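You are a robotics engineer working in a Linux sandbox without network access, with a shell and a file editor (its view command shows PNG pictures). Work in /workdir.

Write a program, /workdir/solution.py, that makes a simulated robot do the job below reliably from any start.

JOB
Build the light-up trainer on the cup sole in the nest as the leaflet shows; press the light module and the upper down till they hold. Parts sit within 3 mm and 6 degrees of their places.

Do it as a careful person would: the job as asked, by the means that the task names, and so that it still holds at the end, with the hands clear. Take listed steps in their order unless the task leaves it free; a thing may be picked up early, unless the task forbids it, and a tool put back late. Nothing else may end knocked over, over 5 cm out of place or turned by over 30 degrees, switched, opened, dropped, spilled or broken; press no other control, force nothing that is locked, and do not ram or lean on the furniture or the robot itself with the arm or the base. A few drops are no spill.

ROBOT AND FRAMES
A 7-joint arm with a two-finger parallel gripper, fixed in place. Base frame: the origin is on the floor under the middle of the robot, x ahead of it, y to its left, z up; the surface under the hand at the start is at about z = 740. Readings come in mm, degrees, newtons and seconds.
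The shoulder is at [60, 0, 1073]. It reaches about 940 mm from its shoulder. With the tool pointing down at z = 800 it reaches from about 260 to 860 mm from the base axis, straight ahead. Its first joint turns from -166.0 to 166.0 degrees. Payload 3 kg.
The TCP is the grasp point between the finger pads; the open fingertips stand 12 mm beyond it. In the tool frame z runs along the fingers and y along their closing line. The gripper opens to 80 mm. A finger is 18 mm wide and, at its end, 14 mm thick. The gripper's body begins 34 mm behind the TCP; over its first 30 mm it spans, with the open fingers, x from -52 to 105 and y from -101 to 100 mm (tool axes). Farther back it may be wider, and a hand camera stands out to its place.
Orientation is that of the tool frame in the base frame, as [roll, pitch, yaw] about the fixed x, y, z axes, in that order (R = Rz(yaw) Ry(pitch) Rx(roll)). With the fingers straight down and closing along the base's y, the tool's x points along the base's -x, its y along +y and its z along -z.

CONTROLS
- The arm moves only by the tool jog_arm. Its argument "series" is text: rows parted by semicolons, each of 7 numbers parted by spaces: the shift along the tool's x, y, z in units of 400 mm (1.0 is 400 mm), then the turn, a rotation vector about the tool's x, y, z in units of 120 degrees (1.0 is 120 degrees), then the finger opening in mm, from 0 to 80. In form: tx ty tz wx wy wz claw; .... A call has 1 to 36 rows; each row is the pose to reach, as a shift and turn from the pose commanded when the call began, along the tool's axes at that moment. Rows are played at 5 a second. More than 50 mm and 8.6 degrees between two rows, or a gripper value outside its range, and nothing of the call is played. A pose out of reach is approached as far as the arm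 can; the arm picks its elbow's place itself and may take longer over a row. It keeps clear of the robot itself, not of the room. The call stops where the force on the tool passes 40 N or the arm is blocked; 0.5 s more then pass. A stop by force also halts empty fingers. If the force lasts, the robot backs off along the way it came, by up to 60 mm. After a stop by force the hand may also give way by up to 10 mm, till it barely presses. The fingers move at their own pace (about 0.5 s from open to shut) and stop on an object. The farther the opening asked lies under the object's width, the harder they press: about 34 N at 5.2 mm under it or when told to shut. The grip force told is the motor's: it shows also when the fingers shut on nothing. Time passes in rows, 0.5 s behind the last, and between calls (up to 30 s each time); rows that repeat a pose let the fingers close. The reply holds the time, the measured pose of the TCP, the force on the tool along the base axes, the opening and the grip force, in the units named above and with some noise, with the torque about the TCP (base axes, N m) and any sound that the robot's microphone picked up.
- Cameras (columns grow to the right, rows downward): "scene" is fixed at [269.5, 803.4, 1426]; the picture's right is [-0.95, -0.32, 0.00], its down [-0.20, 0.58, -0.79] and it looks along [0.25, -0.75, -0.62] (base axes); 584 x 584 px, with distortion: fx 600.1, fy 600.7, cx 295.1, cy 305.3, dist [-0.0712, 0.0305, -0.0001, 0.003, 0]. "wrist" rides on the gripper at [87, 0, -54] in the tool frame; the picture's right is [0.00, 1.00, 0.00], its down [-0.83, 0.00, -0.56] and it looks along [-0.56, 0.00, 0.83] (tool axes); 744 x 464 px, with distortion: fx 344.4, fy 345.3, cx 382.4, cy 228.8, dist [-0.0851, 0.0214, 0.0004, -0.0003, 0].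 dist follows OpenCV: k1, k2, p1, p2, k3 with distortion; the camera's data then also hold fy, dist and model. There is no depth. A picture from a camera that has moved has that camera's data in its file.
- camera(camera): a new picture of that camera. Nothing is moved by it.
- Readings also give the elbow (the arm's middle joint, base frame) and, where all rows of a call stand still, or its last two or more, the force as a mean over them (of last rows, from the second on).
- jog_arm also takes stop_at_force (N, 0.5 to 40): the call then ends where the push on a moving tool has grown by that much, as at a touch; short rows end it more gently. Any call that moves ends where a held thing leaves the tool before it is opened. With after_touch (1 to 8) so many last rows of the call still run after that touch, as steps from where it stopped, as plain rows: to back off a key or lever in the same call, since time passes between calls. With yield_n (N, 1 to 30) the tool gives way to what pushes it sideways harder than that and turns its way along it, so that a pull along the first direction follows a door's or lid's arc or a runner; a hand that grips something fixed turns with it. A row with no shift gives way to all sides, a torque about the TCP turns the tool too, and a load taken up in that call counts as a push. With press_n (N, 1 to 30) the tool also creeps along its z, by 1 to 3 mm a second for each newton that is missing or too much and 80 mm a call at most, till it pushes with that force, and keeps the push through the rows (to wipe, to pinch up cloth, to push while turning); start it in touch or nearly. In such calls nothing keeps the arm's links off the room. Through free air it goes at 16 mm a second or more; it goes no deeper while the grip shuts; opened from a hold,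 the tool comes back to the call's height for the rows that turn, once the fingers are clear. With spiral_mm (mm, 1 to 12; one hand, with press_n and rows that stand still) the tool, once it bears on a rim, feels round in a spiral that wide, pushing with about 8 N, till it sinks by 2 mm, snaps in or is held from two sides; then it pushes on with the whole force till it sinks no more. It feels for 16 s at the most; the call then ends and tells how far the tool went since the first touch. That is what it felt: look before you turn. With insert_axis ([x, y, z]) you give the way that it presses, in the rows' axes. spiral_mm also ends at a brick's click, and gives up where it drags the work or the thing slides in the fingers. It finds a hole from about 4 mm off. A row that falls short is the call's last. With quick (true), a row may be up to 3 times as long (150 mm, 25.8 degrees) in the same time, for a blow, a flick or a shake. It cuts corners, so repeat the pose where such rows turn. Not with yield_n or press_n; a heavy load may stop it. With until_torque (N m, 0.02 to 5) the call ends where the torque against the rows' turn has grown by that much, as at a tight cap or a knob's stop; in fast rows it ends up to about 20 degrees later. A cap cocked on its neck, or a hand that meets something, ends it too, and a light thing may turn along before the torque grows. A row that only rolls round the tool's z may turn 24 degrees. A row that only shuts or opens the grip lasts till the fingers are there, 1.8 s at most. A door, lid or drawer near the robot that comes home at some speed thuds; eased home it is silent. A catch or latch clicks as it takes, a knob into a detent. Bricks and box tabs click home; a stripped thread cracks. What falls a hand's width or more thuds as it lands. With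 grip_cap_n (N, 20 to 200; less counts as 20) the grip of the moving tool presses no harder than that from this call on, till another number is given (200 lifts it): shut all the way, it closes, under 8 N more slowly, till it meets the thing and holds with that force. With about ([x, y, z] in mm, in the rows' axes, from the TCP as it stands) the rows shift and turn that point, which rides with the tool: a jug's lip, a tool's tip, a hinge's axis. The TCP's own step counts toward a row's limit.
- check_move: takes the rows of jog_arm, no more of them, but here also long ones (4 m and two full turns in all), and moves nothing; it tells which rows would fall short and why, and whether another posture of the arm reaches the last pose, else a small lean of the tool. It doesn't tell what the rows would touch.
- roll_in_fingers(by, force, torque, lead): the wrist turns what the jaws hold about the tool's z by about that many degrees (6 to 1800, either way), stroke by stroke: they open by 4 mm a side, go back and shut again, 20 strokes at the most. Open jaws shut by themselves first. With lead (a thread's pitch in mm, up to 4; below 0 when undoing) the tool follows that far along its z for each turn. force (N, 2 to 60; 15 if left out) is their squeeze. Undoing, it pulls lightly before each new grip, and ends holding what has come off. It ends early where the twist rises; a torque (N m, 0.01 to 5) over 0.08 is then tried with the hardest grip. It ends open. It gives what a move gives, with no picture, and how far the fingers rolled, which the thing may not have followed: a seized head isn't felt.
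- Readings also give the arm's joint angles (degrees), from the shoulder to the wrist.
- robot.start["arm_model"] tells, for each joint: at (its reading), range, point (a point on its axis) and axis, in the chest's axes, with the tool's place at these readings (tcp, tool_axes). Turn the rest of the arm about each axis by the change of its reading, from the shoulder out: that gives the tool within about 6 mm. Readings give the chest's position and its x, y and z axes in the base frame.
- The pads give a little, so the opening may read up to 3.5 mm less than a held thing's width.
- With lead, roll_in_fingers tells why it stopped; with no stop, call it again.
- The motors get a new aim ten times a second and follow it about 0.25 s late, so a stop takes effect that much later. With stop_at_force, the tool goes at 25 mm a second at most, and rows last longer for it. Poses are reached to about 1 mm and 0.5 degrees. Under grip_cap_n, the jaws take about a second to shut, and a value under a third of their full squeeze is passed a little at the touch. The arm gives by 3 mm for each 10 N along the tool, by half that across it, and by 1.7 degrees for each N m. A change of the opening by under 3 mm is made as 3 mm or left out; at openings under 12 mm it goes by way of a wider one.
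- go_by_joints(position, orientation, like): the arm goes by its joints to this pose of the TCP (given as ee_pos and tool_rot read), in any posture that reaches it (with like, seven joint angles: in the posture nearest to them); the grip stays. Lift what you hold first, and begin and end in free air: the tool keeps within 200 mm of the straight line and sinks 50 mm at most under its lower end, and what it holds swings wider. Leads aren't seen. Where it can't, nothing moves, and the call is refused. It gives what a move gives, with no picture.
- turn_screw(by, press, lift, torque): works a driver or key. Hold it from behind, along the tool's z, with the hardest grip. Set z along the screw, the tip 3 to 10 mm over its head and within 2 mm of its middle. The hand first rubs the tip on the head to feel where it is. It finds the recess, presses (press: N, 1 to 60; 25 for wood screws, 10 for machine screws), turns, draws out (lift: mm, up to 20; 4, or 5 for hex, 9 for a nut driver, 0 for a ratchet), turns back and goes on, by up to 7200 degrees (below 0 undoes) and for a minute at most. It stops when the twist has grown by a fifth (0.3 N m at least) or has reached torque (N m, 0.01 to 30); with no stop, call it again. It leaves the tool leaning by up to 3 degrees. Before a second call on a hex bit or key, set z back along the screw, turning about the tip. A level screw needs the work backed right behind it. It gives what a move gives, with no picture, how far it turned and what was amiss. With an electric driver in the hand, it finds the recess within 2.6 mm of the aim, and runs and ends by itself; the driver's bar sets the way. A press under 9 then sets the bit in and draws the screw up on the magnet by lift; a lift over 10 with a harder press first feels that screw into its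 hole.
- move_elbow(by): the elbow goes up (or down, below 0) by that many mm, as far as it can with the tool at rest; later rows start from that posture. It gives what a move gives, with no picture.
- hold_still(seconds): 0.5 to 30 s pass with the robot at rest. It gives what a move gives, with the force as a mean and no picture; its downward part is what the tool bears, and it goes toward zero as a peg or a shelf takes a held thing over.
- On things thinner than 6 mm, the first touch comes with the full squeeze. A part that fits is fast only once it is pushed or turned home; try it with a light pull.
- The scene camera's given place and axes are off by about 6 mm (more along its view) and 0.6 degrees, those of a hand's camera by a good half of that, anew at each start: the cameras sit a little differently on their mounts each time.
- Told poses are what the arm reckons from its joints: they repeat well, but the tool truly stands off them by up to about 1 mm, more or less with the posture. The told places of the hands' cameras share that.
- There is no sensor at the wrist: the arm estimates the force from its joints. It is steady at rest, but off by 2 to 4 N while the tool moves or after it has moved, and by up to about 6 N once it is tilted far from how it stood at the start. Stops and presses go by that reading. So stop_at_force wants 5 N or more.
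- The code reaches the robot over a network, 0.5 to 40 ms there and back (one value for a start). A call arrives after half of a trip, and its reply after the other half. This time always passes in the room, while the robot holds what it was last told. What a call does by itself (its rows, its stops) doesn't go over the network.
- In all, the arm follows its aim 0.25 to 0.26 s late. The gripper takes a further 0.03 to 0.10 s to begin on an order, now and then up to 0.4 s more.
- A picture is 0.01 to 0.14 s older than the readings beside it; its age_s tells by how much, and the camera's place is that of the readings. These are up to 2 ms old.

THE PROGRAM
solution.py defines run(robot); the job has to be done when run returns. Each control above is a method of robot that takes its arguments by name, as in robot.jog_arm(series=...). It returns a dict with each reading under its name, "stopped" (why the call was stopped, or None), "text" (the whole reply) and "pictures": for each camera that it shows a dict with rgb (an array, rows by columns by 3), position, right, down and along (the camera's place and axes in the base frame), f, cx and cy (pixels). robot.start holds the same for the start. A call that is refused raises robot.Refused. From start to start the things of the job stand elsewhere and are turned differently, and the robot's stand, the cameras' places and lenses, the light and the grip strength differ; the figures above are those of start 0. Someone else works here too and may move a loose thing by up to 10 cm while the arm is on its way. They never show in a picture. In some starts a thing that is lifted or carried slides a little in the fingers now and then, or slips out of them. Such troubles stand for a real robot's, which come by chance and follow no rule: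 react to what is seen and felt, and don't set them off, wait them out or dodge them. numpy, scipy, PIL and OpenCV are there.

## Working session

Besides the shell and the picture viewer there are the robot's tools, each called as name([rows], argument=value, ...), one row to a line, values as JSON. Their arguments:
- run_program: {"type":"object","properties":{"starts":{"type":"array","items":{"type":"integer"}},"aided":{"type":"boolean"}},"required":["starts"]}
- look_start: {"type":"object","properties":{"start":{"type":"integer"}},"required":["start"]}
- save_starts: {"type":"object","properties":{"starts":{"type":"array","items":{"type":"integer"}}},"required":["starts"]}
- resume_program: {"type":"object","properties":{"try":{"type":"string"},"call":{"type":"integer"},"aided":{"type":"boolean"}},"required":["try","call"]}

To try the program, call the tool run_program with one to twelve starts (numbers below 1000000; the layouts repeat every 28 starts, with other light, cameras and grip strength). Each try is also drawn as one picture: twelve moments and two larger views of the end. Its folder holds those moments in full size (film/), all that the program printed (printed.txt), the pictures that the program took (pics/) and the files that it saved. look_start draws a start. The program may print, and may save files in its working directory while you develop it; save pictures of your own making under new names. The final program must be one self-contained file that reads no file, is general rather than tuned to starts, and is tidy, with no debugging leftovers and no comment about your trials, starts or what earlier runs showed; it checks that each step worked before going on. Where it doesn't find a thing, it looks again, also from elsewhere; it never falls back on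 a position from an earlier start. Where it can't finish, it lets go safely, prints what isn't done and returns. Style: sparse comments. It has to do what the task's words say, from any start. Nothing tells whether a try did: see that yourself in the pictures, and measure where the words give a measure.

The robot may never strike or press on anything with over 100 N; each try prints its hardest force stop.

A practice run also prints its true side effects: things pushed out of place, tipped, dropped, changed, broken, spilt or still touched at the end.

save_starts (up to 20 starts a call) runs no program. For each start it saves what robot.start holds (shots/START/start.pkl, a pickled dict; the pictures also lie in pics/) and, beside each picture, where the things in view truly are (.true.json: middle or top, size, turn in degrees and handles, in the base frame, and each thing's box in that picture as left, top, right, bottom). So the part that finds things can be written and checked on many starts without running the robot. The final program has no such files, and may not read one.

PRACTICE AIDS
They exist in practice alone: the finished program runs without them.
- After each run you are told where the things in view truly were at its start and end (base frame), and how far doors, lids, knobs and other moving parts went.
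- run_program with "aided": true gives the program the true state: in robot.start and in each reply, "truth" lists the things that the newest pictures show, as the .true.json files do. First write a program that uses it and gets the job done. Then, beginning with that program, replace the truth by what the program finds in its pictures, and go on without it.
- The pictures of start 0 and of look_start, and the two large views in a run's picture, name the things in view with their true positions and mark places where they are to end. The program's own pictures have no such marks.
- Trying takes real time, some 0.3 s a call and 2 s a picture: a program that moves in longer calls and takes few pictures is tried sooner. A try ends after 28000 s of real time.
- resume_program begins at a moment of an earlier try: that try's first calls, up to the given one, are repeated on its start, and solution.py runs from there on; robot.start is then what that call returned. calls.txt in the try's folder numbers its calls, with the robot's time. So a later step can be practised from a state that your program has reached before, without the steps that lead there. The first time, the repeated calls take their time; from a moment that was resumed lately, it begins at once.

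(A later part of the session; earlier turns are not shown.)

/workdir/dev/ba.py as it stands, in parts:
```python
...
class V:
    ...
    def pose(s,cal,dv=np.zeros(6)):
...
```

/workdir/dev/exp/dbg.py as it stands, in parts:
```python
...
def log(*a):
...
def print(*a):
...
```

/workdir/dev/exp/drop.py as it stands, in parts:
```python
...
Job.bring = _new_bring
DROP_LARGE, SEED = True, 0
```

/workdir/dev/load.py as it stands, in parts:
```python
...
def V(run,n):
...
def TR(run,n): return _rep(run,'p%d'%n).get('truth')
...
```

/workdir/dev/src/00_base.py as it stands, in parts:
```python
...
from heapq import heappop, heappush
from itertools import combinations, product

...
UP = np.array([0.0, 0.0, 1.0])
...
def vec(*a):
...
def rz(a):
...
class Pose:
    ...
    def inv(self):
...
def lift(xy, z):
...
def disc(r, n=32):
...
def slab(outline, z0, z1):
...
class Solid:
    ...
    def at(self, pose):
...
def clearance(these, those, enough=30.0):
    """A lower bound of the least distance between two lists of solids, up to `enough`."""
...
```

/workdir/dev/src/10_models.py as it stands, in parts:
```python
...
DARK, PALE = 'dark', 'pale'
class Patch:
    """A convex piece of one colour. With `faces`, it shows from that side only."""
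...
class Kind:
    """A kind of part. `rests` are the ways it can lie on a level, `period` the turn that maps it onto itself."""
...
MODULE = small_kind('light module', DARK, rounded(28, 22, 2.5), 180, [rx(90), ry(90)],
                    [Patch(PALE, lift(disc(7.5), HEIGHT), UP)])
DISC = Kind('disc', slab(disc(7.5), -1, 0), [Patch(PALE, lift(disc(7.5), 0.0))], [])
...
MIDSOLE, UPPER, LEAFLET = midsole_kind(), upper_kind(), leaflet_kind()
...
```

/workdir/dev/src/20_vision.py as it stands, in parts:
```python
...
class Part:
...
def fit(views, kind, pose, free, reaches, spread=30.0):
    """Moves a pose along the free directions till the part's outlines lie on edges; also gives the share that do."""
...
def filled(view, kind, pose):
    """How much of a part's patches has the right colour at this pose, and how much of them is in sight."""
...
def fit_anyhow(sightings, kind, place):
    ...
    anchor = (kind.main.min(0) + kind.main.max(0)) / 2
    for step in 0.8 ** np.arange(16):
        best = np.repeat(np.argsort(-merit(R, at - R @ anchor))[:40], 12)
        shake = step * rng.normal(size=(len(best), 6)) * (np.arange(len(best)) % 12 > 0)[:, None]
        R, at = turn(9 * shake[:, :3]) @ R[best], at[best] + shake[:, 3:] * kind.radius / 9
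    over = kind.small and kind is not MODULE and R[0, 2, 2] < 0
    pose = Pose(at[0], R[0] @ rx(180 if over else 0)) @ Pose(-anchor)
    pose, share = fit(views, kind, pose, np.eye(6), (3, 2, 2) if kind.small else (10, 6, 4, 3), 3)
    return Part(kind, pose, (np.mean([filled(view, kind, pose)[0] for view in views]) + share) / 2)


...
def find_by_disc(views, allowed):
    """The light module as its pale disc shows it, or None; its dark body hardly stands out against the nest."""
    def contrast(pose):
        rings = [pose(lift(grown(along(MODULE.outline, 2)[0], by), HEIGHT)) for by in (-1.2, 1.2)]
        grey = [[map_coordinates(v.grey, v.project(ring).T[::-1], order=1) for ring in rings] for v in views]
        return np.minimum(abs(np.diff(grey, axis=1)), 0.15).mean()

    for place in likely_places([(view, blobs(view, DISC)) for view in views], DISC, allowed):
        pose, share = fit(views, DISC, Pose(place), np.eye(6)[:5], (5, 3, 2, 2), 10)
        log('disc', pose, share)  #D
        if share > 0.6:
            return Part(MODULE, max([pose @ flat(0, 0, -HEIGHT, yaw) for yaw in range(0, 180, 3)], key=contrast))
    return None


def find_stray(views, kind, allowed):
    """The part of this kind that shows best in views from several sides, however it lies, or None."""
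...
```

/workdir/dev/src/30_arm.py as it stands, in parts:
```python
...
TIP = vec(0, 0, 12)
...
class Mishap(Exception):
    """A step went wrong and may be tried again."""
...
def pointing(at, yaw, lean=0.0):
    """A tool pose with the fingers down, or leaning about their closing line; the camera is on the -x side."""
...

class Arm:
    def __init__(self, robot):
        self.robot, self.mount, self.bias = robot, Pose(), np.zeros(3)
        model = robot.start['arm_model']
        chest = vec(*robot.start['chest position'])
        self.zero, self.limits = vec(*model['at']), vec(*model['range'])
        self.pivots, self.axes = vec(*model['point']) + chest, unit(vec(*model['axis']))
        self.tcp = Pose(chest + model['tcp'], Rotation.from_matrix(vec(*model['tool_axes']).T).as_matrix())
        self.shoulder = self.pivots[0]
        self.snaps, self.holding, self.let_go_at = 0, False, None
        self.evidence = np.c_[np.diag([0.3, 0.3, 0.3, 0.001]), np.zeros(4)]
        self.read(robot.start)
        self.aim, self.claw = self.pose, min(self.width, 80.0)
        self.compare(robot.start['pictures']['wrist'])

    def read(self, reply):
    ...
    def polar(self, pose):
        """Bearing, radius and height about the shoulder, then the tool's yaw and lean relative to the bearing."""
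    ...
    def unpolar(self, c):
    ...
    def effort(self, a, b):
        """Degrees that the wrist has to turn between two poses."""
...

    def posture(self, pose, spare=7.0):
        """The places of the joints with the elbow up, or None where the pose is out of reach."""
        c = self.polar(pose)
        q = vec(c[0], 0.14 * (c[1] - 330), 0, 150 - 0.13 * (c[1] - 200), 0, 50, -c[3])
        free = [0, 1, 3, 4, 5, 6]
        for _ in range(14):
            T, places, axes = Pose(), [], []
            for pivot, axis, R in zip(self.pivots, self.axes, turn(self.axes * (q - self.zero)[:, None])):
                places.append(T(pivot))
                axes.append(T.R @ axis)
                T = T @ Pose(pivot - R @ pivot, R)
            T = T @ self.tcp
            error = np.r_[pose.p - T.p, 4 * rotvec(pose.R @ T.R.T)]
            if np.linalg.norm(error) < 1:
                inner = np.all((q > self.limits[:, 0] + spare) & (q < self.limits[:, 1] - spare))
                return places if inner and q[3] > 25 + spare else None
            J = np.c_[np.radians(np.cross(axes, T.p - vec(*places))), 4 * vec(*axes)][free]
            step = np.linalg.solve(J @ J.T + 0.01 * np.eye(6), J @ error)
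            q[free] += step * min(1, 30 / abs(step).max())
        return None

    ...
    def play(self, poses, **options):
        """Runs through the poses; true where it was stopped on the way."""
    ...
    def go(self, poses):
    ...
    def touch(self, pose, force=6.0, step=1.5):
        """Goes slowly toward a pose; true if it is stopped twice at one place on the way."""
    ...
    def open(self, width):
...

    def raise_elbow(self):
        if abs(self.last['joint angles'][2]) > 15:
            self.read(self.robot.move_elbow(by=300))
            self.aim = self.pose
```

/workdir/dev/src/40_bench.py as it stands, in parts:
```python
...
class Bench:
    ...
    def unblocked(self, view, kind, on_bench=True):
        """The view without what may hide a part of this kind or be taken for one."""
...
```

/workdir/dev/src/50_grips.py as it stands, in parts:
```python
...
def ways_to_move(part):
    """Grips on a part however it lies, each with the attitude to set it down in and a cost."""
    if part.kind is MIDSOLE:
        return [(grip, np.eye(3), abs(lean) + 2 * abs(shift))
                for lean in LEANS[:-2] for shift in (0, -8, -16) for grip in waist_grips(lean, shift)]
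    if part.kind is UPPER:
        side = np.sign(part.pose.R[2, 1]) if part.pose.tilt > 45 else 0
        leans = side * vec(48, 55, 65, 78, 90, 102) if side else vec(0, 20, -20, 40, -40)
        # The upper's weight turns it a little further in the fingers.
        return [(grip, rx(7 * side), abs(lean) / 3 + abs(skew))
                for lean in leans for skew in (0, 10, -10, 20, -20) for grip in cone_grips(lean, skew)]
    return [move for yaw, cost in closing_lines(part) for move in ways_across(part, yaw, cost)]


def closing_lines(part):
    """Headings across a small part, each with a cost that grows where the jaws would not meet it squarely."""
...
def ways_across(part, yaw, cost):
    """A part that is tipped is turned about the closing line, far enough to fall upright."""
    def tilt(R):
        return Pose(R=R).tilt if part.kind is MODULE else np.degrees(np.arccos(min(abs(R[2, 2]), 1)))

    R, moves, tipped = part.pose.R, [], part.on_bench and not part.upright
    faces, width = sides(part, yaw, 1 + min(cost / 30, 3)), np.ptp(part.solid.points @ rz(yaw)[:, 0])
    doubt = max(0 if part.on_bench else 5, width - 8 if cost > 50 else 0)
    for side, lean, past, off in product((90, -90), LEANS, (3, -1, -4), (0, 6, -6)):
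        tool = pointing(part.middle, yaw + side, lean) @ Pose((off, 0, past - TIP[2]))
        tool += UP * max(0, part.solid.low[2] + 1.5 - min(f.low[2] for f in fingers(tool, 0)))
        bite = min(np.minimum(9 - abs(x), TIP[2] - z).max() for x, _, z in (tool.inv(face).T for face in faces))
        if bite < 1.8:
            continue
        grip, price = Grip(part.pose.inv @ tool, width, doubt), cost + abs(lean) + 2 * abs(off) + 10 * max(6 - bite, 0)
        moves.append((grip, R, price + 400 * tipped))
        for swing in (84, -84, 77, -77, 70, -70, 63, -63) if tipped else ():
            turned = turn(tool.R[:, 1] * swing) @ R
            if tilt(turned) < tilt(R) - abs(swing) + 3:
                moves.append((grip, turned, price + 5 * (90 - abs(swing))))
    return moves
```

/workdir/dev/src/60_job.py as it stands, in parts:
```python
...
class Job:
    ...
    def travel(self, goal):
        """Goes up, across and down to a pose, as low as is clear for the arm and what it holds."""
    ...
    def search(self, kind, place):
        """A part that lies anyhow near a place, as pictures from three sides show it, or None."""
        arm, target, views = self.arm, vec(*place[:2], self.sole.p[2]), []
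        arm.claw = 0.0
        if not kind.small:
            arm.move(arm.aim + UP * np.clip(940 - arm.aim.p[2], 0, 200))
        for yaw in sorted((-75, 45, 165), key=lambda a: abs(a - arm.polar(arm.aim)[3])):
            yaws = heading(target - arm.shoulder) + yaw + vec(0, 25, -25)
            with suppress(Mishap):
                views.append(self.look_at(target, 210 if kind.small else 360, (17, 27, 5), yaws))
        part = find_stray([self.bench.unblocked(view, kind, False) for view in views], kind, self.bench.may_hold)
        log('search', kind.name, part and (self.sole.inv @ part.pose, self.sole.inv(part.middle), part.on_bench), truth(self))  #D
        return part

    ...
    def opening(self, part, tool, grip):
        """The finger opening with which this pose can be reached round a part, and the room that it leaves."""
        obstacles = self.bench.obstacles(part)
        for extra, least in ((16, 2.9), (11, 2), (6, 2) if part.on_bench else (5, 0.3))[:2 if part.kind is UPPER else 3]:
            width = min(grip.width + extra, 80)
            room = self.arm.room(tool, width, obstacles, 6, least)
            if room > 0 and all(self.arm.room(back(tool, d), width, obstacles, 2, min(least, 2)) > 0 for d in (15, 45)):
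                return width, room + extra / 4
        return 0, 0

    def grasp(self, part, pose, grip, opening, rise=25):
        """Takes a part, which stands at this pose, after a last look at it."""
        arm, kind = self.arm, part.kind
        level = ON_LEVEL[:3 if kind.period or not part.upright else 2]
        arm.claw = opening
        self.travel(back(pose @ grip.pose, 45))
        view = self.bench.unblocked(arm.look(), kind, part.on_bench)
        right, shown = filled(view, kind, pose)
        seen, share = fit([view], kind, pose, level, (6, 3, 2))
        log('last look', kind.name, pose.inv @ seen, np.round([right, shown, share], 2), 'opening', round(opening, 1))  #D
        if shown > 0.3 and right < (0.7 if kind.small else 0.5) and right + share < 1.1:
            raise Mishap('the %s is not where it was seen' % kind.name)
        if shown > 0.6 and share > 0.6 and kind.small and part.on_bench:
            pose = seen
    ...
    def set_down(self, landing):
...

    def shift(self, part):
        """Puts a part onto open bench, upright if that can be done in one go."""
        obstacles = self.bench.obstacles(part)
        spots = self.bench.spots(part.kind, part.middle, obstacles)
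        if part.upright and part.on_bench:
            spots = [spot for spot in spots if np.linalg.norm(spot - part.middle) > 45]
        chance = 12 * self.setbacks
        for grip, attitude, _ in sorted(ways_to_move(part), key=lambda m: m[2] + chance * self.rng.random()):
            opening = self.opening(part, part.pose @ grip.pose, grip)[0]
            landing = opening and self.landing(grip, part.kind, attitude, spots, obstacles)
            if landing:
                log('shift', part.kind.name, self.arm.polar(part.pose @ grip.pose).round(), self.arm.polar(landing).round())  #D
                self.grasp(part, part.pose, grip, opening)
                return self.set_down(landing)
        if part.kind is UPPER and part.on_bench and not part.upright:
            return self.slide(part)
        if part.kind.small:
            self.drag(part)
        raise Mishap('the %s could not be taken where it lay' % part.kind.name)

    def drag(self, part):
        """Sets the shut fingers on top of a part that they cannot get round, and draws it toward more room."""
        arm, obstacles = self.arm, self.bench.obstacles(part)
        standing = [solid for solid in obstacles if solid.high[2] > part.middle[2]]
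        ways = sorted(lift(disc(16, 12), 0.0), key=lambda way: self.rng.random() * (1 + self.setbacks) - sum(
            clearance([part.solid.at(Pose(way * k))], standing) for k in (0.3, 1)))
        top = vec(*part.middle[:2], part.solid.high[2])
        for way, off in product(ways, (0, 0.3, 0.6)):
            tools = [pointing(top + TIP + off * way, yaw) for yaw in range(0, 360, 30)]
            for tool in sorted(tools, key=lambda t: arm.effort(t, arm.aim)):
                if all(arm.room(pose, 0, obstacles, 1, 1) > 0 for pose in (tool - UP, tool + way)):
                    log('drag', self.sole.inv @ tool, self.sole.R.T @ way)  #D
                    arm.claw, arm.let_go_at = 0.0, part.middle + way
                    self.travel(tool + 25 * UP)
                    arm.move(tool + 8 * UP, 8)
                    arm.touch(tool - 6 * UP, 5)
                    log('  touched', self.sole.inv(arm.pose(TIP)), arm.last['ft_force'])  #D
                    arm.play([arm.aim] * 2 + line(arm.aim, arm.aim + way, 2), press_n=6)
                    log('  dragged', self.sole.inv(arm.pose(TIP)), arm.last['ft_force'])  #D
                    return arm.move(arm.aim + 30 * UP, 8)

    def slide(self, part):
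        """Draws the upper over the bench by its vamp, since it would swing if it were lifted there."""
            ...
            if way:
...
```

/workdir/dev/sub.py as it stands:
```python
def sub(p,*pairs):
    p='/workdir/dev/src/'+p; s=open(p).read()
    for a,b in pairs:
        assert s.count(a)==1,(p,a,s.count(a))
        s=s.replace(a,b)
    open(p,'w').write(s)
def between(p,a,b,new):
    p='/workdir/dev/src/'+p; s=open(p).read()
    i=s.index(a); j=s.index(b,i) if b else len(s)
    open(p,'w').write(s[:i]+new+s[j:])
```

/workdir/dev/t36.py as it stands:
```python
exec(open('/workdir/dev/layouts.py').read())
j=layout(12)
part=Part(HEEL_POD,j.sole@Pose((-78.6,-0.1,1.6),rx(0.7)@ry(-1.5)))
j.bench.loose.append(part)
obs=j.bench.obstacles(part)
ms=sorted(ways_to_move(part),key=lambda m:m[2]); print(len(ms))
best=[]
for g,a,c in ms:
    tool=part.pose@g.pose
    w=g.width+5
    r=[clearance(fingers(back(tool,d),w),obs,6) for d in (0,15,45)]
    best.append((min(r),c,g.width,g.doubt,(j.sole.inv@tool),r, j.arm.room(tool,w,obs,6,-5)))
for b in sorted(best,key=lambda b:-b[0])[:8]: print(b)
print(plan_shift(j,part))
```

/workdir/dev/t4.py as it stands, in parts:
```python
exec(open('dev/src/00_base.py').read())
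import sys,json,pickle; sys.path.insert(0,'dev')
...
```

```bash
cd /workdir && cat > dev/t42.py <<'E'
exec(open('/workdir/dev/load.py').read())
import re
for run,ns in [('35:15',(120,121,122,131,132,133,134,135,136)),('34:9',(47,48,49,50,51))]:
    vs=[V(run,n) for n in ns]; t=[t for t in TR(run,ns[0]) if t['name']=='light module'][0]; print(t)
    for r in (7.5,8,8.3,8.6,9):
        K=Kind('d',slab(disc(r),-1,0),[Patch(PALE,lift(disc(r),0.0))],[])
        p,s=fit(vs,K,Pose(vec(*t['centre'])+8.5*UP),np.eye(6)[:3],(5,3,2,2),10); p2,s2=fit(vs[:3],K,p,np.eye(6)[:5],(5,3,2,2),10); print(r,p,round(s,2),p2,round(s2,2))
E
python dev/t42.py 2>&1 | grep -v 'Warn\|strays'
```

```text
{'name': 'light module', 'centre': [430.0, 419.0, 767.0], 'size': [28.0, 22.0, 15.0], 'yaw': 135.0, 'tilt': 0, 'foot_top_z': [760.0, 775.0]}
7.5 (431.8 418.2 776.4 | 0.0 0.0 0.0) 0.31 (431.4 417.9 773.7 | 1.0 11.4 0.1) 0.39
8 (432.6 417.8 775.8 | 0.0 0.0 0.0) 0.45 (432.9 417.8 776.4 | -2.0 3.9 -0.1) 0.58
8.3 (432.6 417.3 776.7 | 0.0 0.0 0.0) 0.68 (432.8 417.5 776.6 | -5.2 2.1 -0.1) 0.79
8.6 (432.5 417.2 776.3 | 0.0 0.0 0.0) 0.8 (432.6 417.4 776.3 | -7.9 -2.1 0.1) 0.89
9 (432.1 417.2 775.7 | 0.0 0.0 0.0) 0.46 (432.4 417.2 774.8 | -2.0 -13.2 0.2) 0.71
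{'name': 'light module', 'centre': [659.0, -362.0, 747.0], 'size': [28.0, 22.0, 15.0], 'yaw': 4.0, 'tilt': 0, 'foot_top_z': [740.0, 755.0]}
7.5 (659.0 -361.6 757.1 | 0.0 0.0 0.0) 0.43 (658.7 -361.6 756.9 | -0.7 -8.5 0.0) 0.54
8 (659.2 -361.8 755.5 | 0.0 0.0 0.0) 0.82 (659.4 -361.9 755.0 | 0.5 -1.7 -0.0) 1.0
8.3 (659.1 -361.9 755.3 | 0.0 0.0 0.0) 0.92 (659.4 -361.9 754.9 | 1.1 3.7 0.0) 1.0
8.6 (659.0 -362.0 755.2 | 0.0 0.0 0.0) 0.61 (659.5 -361.8 754.5 | -0.3 11.1 -0.0) 0.92
9 (659.3 -362.9 754.0 | 0.0 0.0 0.0) 0.38 (659.8 -361.8 753.3 | -3.0 17.6 -0.5) 0.65
```

```bash
cd /workdir && sed -i 's/disc(7.5)/disc(8.3)/g' dev/src/10_models.py && python dev/t41.py 2>&1 | grep -v 'Warn\|strays'; grep 'calibr\|sits\|felt' runs/035_start15/log.txt | cut -c1-200; grep 'examine' runs/035_start15/log.txt | head -3 | cut -c1-150
```

```text
disc (432.8 417.5 776.6 | -5.2 2.1 -0.1) 0.7857142857142857
((-44.5 -60.1 0.0 | 5.3 2.0 -177.5), 1.0) 0.04788327217102051 [(array([-48.14, -59.6 ,   5.3 ]), np.float64(179.39999999999998), 0)]
None
disc (432.7 417.1 776.8 | 0.5 6.7 0.0) 0.631578947368421
((-46.3 -60.2 0.2 | 4.1 -5.3 -177.8), 1.0) 0.03963065147399902 [(array([-48.14, -59.6 ,   5.3 ]), np.float64(179.39999999999998), 0)]
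None
disc (432.5 417.3 776.6 | -3.7 2.3 -0.1) 0.7890365448504983
((-44.9 -60.1 -0.1 | 4.3 0.8 -177.6), 1.0) 0.04419589042663574 [(array([-48.14, -59.6 ,   5.3 ]), np.float64(179.39999999999998), 0)]
None
disc (432.7 417.9 775.8 | 0.5 0.1 0.0) 0.644927536231884
((-45.6 -58.4 -0.9 | -0.2 -0.4 179.4), 1.0) 0.048557281494140625 [(array([-48.14, -59.6 ,   5.3 ]), np.float64(179.39999999999998), 0)]
None
disc (659.4 -361.9 754.9 | 1.1 3.7 0.0) 1.0
((358.7 -53.0 -21.3 | 1.5 3.6 95.7), 1.0) 0.0377650260925293 [(array([359.13, -52.48, -14.2 ]), np.float64(93.69999999999999), 0)]
<__main__.Part object at 0x7fe4583b3350>
   25 p6 calibrated (-2.8 0.4 8.5 | 0.2 0.6 -0.4) (506.1 427.9 761.7 | 0.0 0.0 -44.4) 0.202316445407216
  248 p35 felt [-86.1   0.    8.4] 0.69
  255 p36 sits heel pod (0.2 -0.7 0.0 | 0.0 0.0 0.0) 0.66 0.96 [('heel ', -90, -1, 0, 123, 0), ('cup s', -1, -2, 4, 0, 0)]
  400 p52 felt [-64.   15.5   8.4] 0.73
  404 p53 sits heel pod (-0.6 -0.4 0.0 | 0.0 0.0 0.0) 0.62 0.96 [('heel ', -92, -1, 0, 124, 0), ('heel ', -67, 15, 0, -126, 0), ('cup s', -3, -1, 4, 0, 0)]
  543 p69 felt [-64.  -15.5   8.4] 0.82
  547 p70 sits heel pod (-0.7 -1.4 0.0 | 0.0 0.0 0.0) 0.61 0.98 [('heel ', -92, -2, 0, 124, 0), ('heel ', -67, -17, 0, -79, 0), ('heel ', -67, 15, 0, -126, 0), ('cup s', -3, -2, 4, 0, 0)]
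  817 p99 felt [-27.   22.    8.4] 0.95
  821 p100 sits light bar (-0.8 -0.3 0.0 | 0.0 0.0 -1.2) 0.55 0.92 [('light', -29, 25, 0, 178, 0), ('cup s', -3, 0, 4, 0, 0)]
  935 p114 felt [-27.  -22.    8.4] 0.74
  939 p115 sits light bar (-0.9 -1.8 0.0 | 0.0 0.0 0.2) 0.69 1.0 [('light', -29, 24, 0, 179, 0), ('light', -30, -27, 0, -1, 0), ('cup s', -3, -2, 4, 0, 0)]
   64 p16 examine heel pod [((333.7 533.2 740.0 | 0.0 0.0 29.3), 0.95)]
  158 p28 examine heel pod [((344.9 366.0 750.0 | 90.0 0.0 126.1), 0.86)]
  163 p29 examine heel pod [((346.2 365.9 750.0 | 90.0 0.0 126.1), 0.84)]
```

View /workdir/dev/a.png

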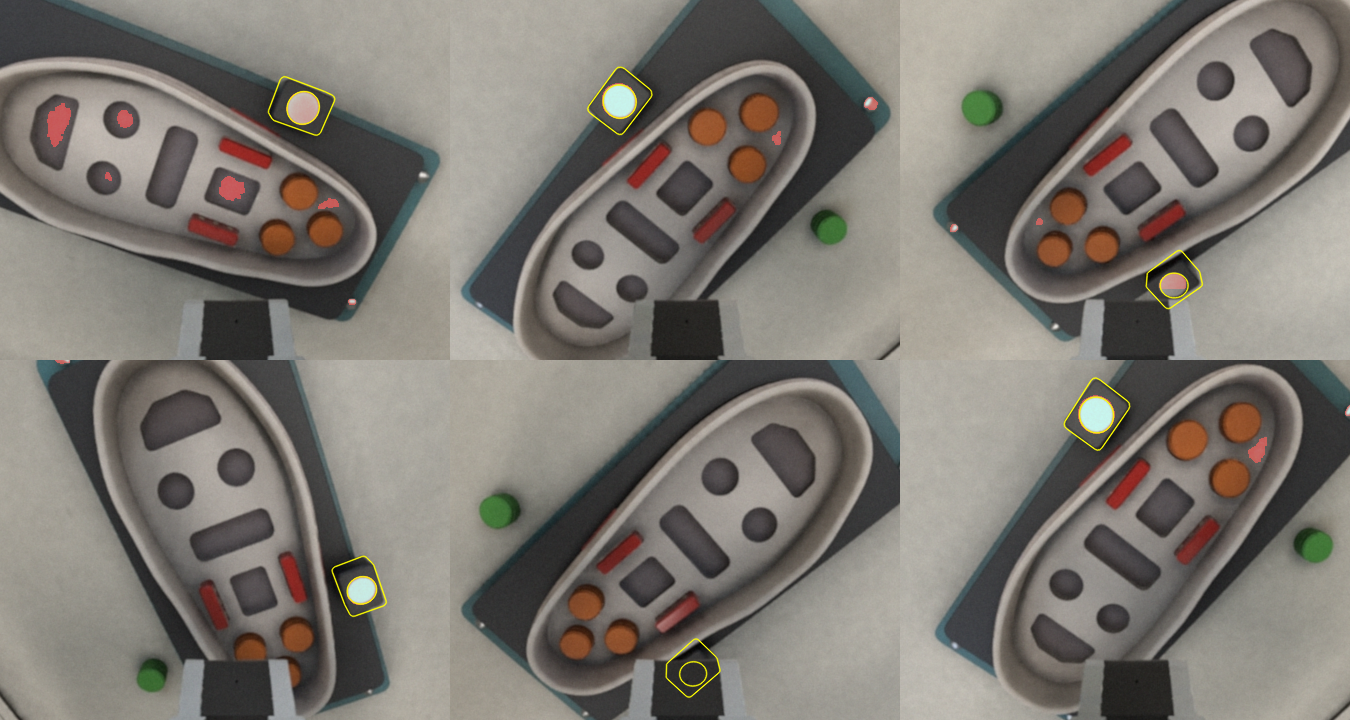

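```bash
cd /workdir && python - <<'E'
exec(open('dev/sub.py').read())
sub('20_vision.py',("        if share > 0.6:\n            return Part(MODULE","        if share > 0.5:\n            return Part(MODULE"))
sub('00_base.py',("from itertools import combinations, product","from itertools import combinations, islice, product"))
sub('30_arm.py',("""        self.shoulder = self.pivots[0]
""","""        self.shoulder = self.pivots[0]
        self.limits[5, 0] = 6  # The wrist turns over where the hand comes into line with the forearm.
"""),("""    def raise_elbow(self):""","""    def unwind(self):
        \"\"\"Brings a wrist that has turned over, or is at a joint's end, back to its usual posture high over the bench.\"\"\"
        q = vec(*self.last['joint angles'])
        if np.any((q < self.limits[:, 0]) | (q > self.limits[:, 1] - 2) | (q < self.limits[:, 0] + 2)):
            for _ in range(12):
                with suppress(Mishap):
                    self.move(self.aim + UP * np.clip(1000 - self.aim.p[2], 0, 25))
            c = vec(self.polar(self.pose)[0], 480, 1040, 45, 0, 0)
            log('unwind', q, self.pose)  #D
            goal = self.unpolar(c)
            self.read(self.robot.go_by_joints(position=goal.p.tolist(), orientation=[180.0, 0.0, float(goal.yaw)],
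                                              like=usual_angles(c).tolist()))
            self.aim = self.pose

    def raise_elbow(self):"""),
("np.any((q < self.limits[:, 0]) | (q > self.limits[:, 1] - 2) | (q < self.limits[:, 0] + 2))","not self.within_limits(q, 1.5)"),
("""        c = self.polar(pose)
        q = vec(c[0], 0.14 * (c[1] - 330), 0, 150 - 0.13 * (c[1] - 200), 0, 50, -c[3])
        free = [0, 1, 3, 4, 5, 6]
""","""        q, free = usual_angles(self.polar(pose)), [0, 1, 3, 4, 5, 6]
"""),
("""                inner = np.all((q > self.limits[:, 0] + spare) & (q < self.limits[:, 1] - spare))
                return places if inner and q[3] > 25 + spare else None
""","""                return places if self.within_limits(q, spare) and q[3] > 25 + spare else None
"""),
("""    def posture(self, pose""","""    def within_limits(self, q, spare):
        return np.all((q > self.limits[:, 0] + spare) & (q < self.limits[:, 1] - spare))

    def posture(self, pose"""),
("""class Arm:
""","""def usual_angles(polar):
    bearing, radius, _, yaw = polar[:4]
    return vec(bearing, 0.14 * (radius - 330), 0, 150 - 0.13 * (radius - 200), 0, 50, -yaw)


class Arm:
"""))
sub('50_grips.py',("""    return [move for yaw, cost in closing_lines(part) for move in ways_across(part, yaw, cost)]
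""","""    return [move for yaw, cost in closing_lines(part) for loose in ((0,) if part.on_bench else (0, 150))
            for move in ways_across(part, yaw, cost + loose)]
"""),("1 + min(cost / 30, 3))","1 + min(cost / 30, 3 if part.on_bench else 5))"))
between('60_job.py','    def shift(self, part):','    def slide(self','''    def shift(self, part):
        """Puts a part onto open bench, upright if that can be done in one go."""
        def feasible():
            for grip, attitude, cost in sorted(ways_to_move(part), key=lambda m: m[2] + chance * self.rng.random()):
                opening, room = self.opening(part, part.pose @ grip.pose, grip)
                if opening:
                    yield (0 if part.on_bench else cost - 10 * room + chance * self.rng.random()), grip, attitude, opening

        obstacles, chance, moves = self.bench.obstacles(part), 12 * self.setbacks, feasible()
        spots = self.bench.spots(part.kind, part.middle, obstacles)
        if part.on_bench and (part.upright or part.kind.small):
            spots = [spot for spot in spots if np.linalg.norm(spot - part.middle) > 45]
        while batch := list(islice(moves, 1 if part.on_bench else 30)):
            for _, grip, attitude, opening in sorted(batch, key=lambda m: m[0]):
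                landing = self.landing(grip, part.kind, attitude, spots, obstacles)
                if landing:
                    log('shift', part.kind.name, self.arm.polar(part.pose @ grip.pose).round(), self.arm.polar(landing).round(), self.sole.inv @ part.pose @ grip.pose, round(opening - grip.width))  #D
                    self.grasp(part, part.pose, grip, opening)
                    return self.set_down(landing)
        if part.kind is UPPER and part.on_bench and not part.upright:
            return self.slide(part)
        if part.kind.small:
            self.rub(part)
        raise Mishap('the %s could not be taken where it lay' % part.kind.name)

    def rub(self, part):
        """Rubs a part that the fingers cannot get round toward more room; one that is cocked in its pocket drops in."""
        arm, obstacles = self.arm, self.bench.obstacles(part)
        standing = [solid for solid in obstacles if solid.high[2] > part.middle[2]]
        ways = sorted(lift(disc(16, 12), 0.0), key=lambda way: self.rng.random() * (1 + self.setbacks) - sum(
            clearance([part.solid.at(Pose(way * k))], standing) for k in (0.3, 1)))
        top = vec(*part.middle[:2], part.solid.high[2])
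        for way, loop, off in product(ways, (0.35, 0.2), (-0.3, 0, 0.3, 0.6)):
            path = [t * way + loop * (way - rz(720 * t) @ way) for t in np.linspace(0, 1, 36) ** 1.3]
            tools = [pointing(top + TIP + off * way, yaw) for yaw in range(0, 360, 30)]
            for tool in sorted(tools, key=lambda t: arm.effort(t, arm.aim)):
                if all(arm.room(tool + shift - UP, 0, obstacles, 1, 0.5) > 0 for shift in path[::3]):
                    log('rub', self.sole.inv @ tool, self.sole.R.T @ way, loop)  #D
                    arm.claw, arm.let_go_at = 0.0, part.middle
                    self.travel(tool + 25 * UP)
                    arm.move(tool + 8 * UP, 8)
                    arm.touch(tool - 6 * UP, 5)
                    log('  touched', self.sole.inv(arm.pose(TIP)), arm.last['ft_force'])  #D
                    arm.play([arm.aim + shift for shift in path], press_n=5)
                    log('  rubbed', self.sole.inv(arm.pose(TIP)), arm.last['ft_force'])  #D
                    return arm.move(arm.aim + 30 * UP, 8)

''')
sub('60_job.py',("""        for extra, least in ((16, 2.9), (11, 2), (6, 2) if part.on_bench else (5, 0.3))[:2 if part.kind is UPPER else 3]:
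""","""        tight = [] if part.kind is UPPER else [(6, 2)] if part.on_bench else [(5, 0.3), (3, 0)]
        for extra, least in [(16, 2.9), (11, 2)] + tight:
"""),
("""        part = find_stray([self.bench.unblocked(view, kind, False) for view in views], kind, self.bench.may_hold)
""","""        part = kind is MODULE and find_by_disc(views, self.bench.may_hold)
        part = part or find_stray([self.bench.unblocked(v, kind, False) for v in views], kind, self.bench.may_hold)
"""),
("        if shown > 0.3 and right <","        if part.on_bench and shown > 0.3 and right <"),
("""            try:
                step()
""","""            try:
                self.arm.unwind()
                step()
"""))
sub('20_vision.py',("""    return Part(kind, pose, (np.mean([filled(view, kind, pose)[0] for view in views]) + share) / 2)
""","""    score = (np.mean([filled(view, kind, pose)[0] for view in views]) + share) / 2
    # A part's foot is lost in shadow, so it seems a little high.
    return Part(kind, pose - UP * kind.small, score)
"""))
E
sed -i 's/DROP_LARGE, SEED = True, 0/DROP_LARGE, SEED = True, 0/' dev/exp/drop.py; dev/mk.sh dev/exp/drop.py; python dev/t36.py 2>&1 | tail -1; time python dev/t30.py 1 12 15 17 2>&1 | cut -c1-400
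```

```text
1868 solution.py
(1, [52.0, 680.0, 784.0, 182.0, 0.0, 0.0], [53.0, 530.0, 761.0, 1.0, -0.0, 0.0])
1 [('heel pod', 653, 12), ('heel pod', 539, 13), ('light module', 540, 0), ('arch support', 780, 0), ('toe pad', 811, 15), ('midsole', 468, 15)]
12 [('heel pod', 823, 15), ('light bar', 803, 12), ('arch support', 883, 40)]
15 [('heel pod', 876, 28), ('heel pod', 804, 14), ('arch support', 821, 15)]
17 [('light bar', 759, 0), ('forefoot pod', 828, 15)]
real	0m15.204s
user	0m15.752s
sys	0m0.092s
```

```bash
cd /workdir; ls dev dev/src dev/exp; wc -l dev/src/*; cat dev/mk.sh; cat dev/exp/drop.py
```

```text
dev:
a.png
b.png
ba.py
ba0.pkl
c.png
exp
geo.py
layouts.py
layouts.txt
leaf.npy
leaflets.pkl
lib0.py
load.py
m2.png
m_scene_0.png
m_scene_12.png
m_scene_24.png
m_wrist_0.png
m_wrist_12.png
m_wrist_24.png
mk.sh
mont.py
nests.pkl
o1.txt
o2.txt
old
show.py
solution_dbg.py
src
st.py
sub.py
sum.sh
t1.py
t10.py
t11.py
t12.py
t13.py
t14.py
t15.py
t16.py
t17.py
t18.py
t19.py
t2.py
t20.py
t21.py
t22.py
t23.py
t24.py
t25.py
t26.py
t27.py
t28.py
t29.py
t3.py
t30.py
t31.py
t32.py
t33.py
t34.py
t35.py
t36.py
t37.py
t38.py
t39.py
t4.py
t40.py
t41.py
t42.py
t5.py
t6.py
t7.py
t8.py
t9.py
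v.py

dev/exp:
common.py
dbg.py
drop.py
e1.py
e10.py
e11.py
e12.py
e13.py
e14.py
e15.py
e16.py
e17.py
e18.py
e2.py
e3.py
e4.py
e5.py
e6.py
e7.py
e8.py
e9.py

dev/src:
00_base.py
10_models.py
20_vision.py
30_arm.py
40_bench.py
50_grips.py
60_job.py
  178 dev/src/00_base.py
  136 dev/src/10_models.py
  503 dev/src/20_vision.py
  221 dev/src/30_arm.py
   86 dev/src/40_bench.py
  100 dev/src/50_grips.py
  575 dev/src/60_job.py
 1799 total
#!/bin/bash
# usage: mk.sh final | mk.sh [extra files]
cd /workdir
if [ "$1" = final ]; then cat dev/src/*.py | grep -v '#D$' > solution.py; else cat dev/src/*.py dev/exp/dbg.py "$@" > solution.py; fi
python -m py_compile solution.py && wc -l solution.py


_bring = Job.bring
_dropped = set()
def _new_bring(self, seat, above, empty=()):
    goal = _bring(self, seat, above, empty)
    key = tuple(seat.p)
    if key not in _dropped and (self.kind.small or DROP_LARGE):
        _dropped.add(key)
        arm = self.arm
        rng = np.random.default_rng(int(abs(self.sole.p[0] * 100)) + len(_dropped) + SEED)
        mode = rng.integers(3)
        if mode == 0:      # on the way down
            at = arm.aim - UP * rng.uniform(0, 12)
            arm.move(at); poses = [at] * 3
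        else:              # on the way in
            d = lift(disc(1, 36), 0.0)[rng.integers(36)]
            at = arm.aim + d * rng.uniform(5, 35)
            if mode == 1:
                arm.move(at); poses = [at] * 3
            else:
                arm.move(at + d * 60); poses = [at + d * 40, at + d * 20, at, at - d * 20]
        log('DROP', self.kind.name, 'mode', mode, self.sole.inv(at.p))
        arm.holding = False
        series = '; '.join('%.6f %.6f %.6f 0 0 0 %.2f' % (*(arm.aim.inv @ p).p / 400, arm.claw if mode == 2 and k < 1 else min(80, self.grip.width + 10)) for k, p in enumerate(poses))
        arm.read(arm.robot.jog_arm(series=series)); arm.aim = poses[-1] if not arm.last['stopped'] else arm.pose; arm.claw = min(80, self.grip.width + 10)
        arm.let_go_at = arm.pose.p
        raise Mishap('test drop')
    return goal
Job.bring = _new_bring
DROP_LARGE, SEED = True, 0
```

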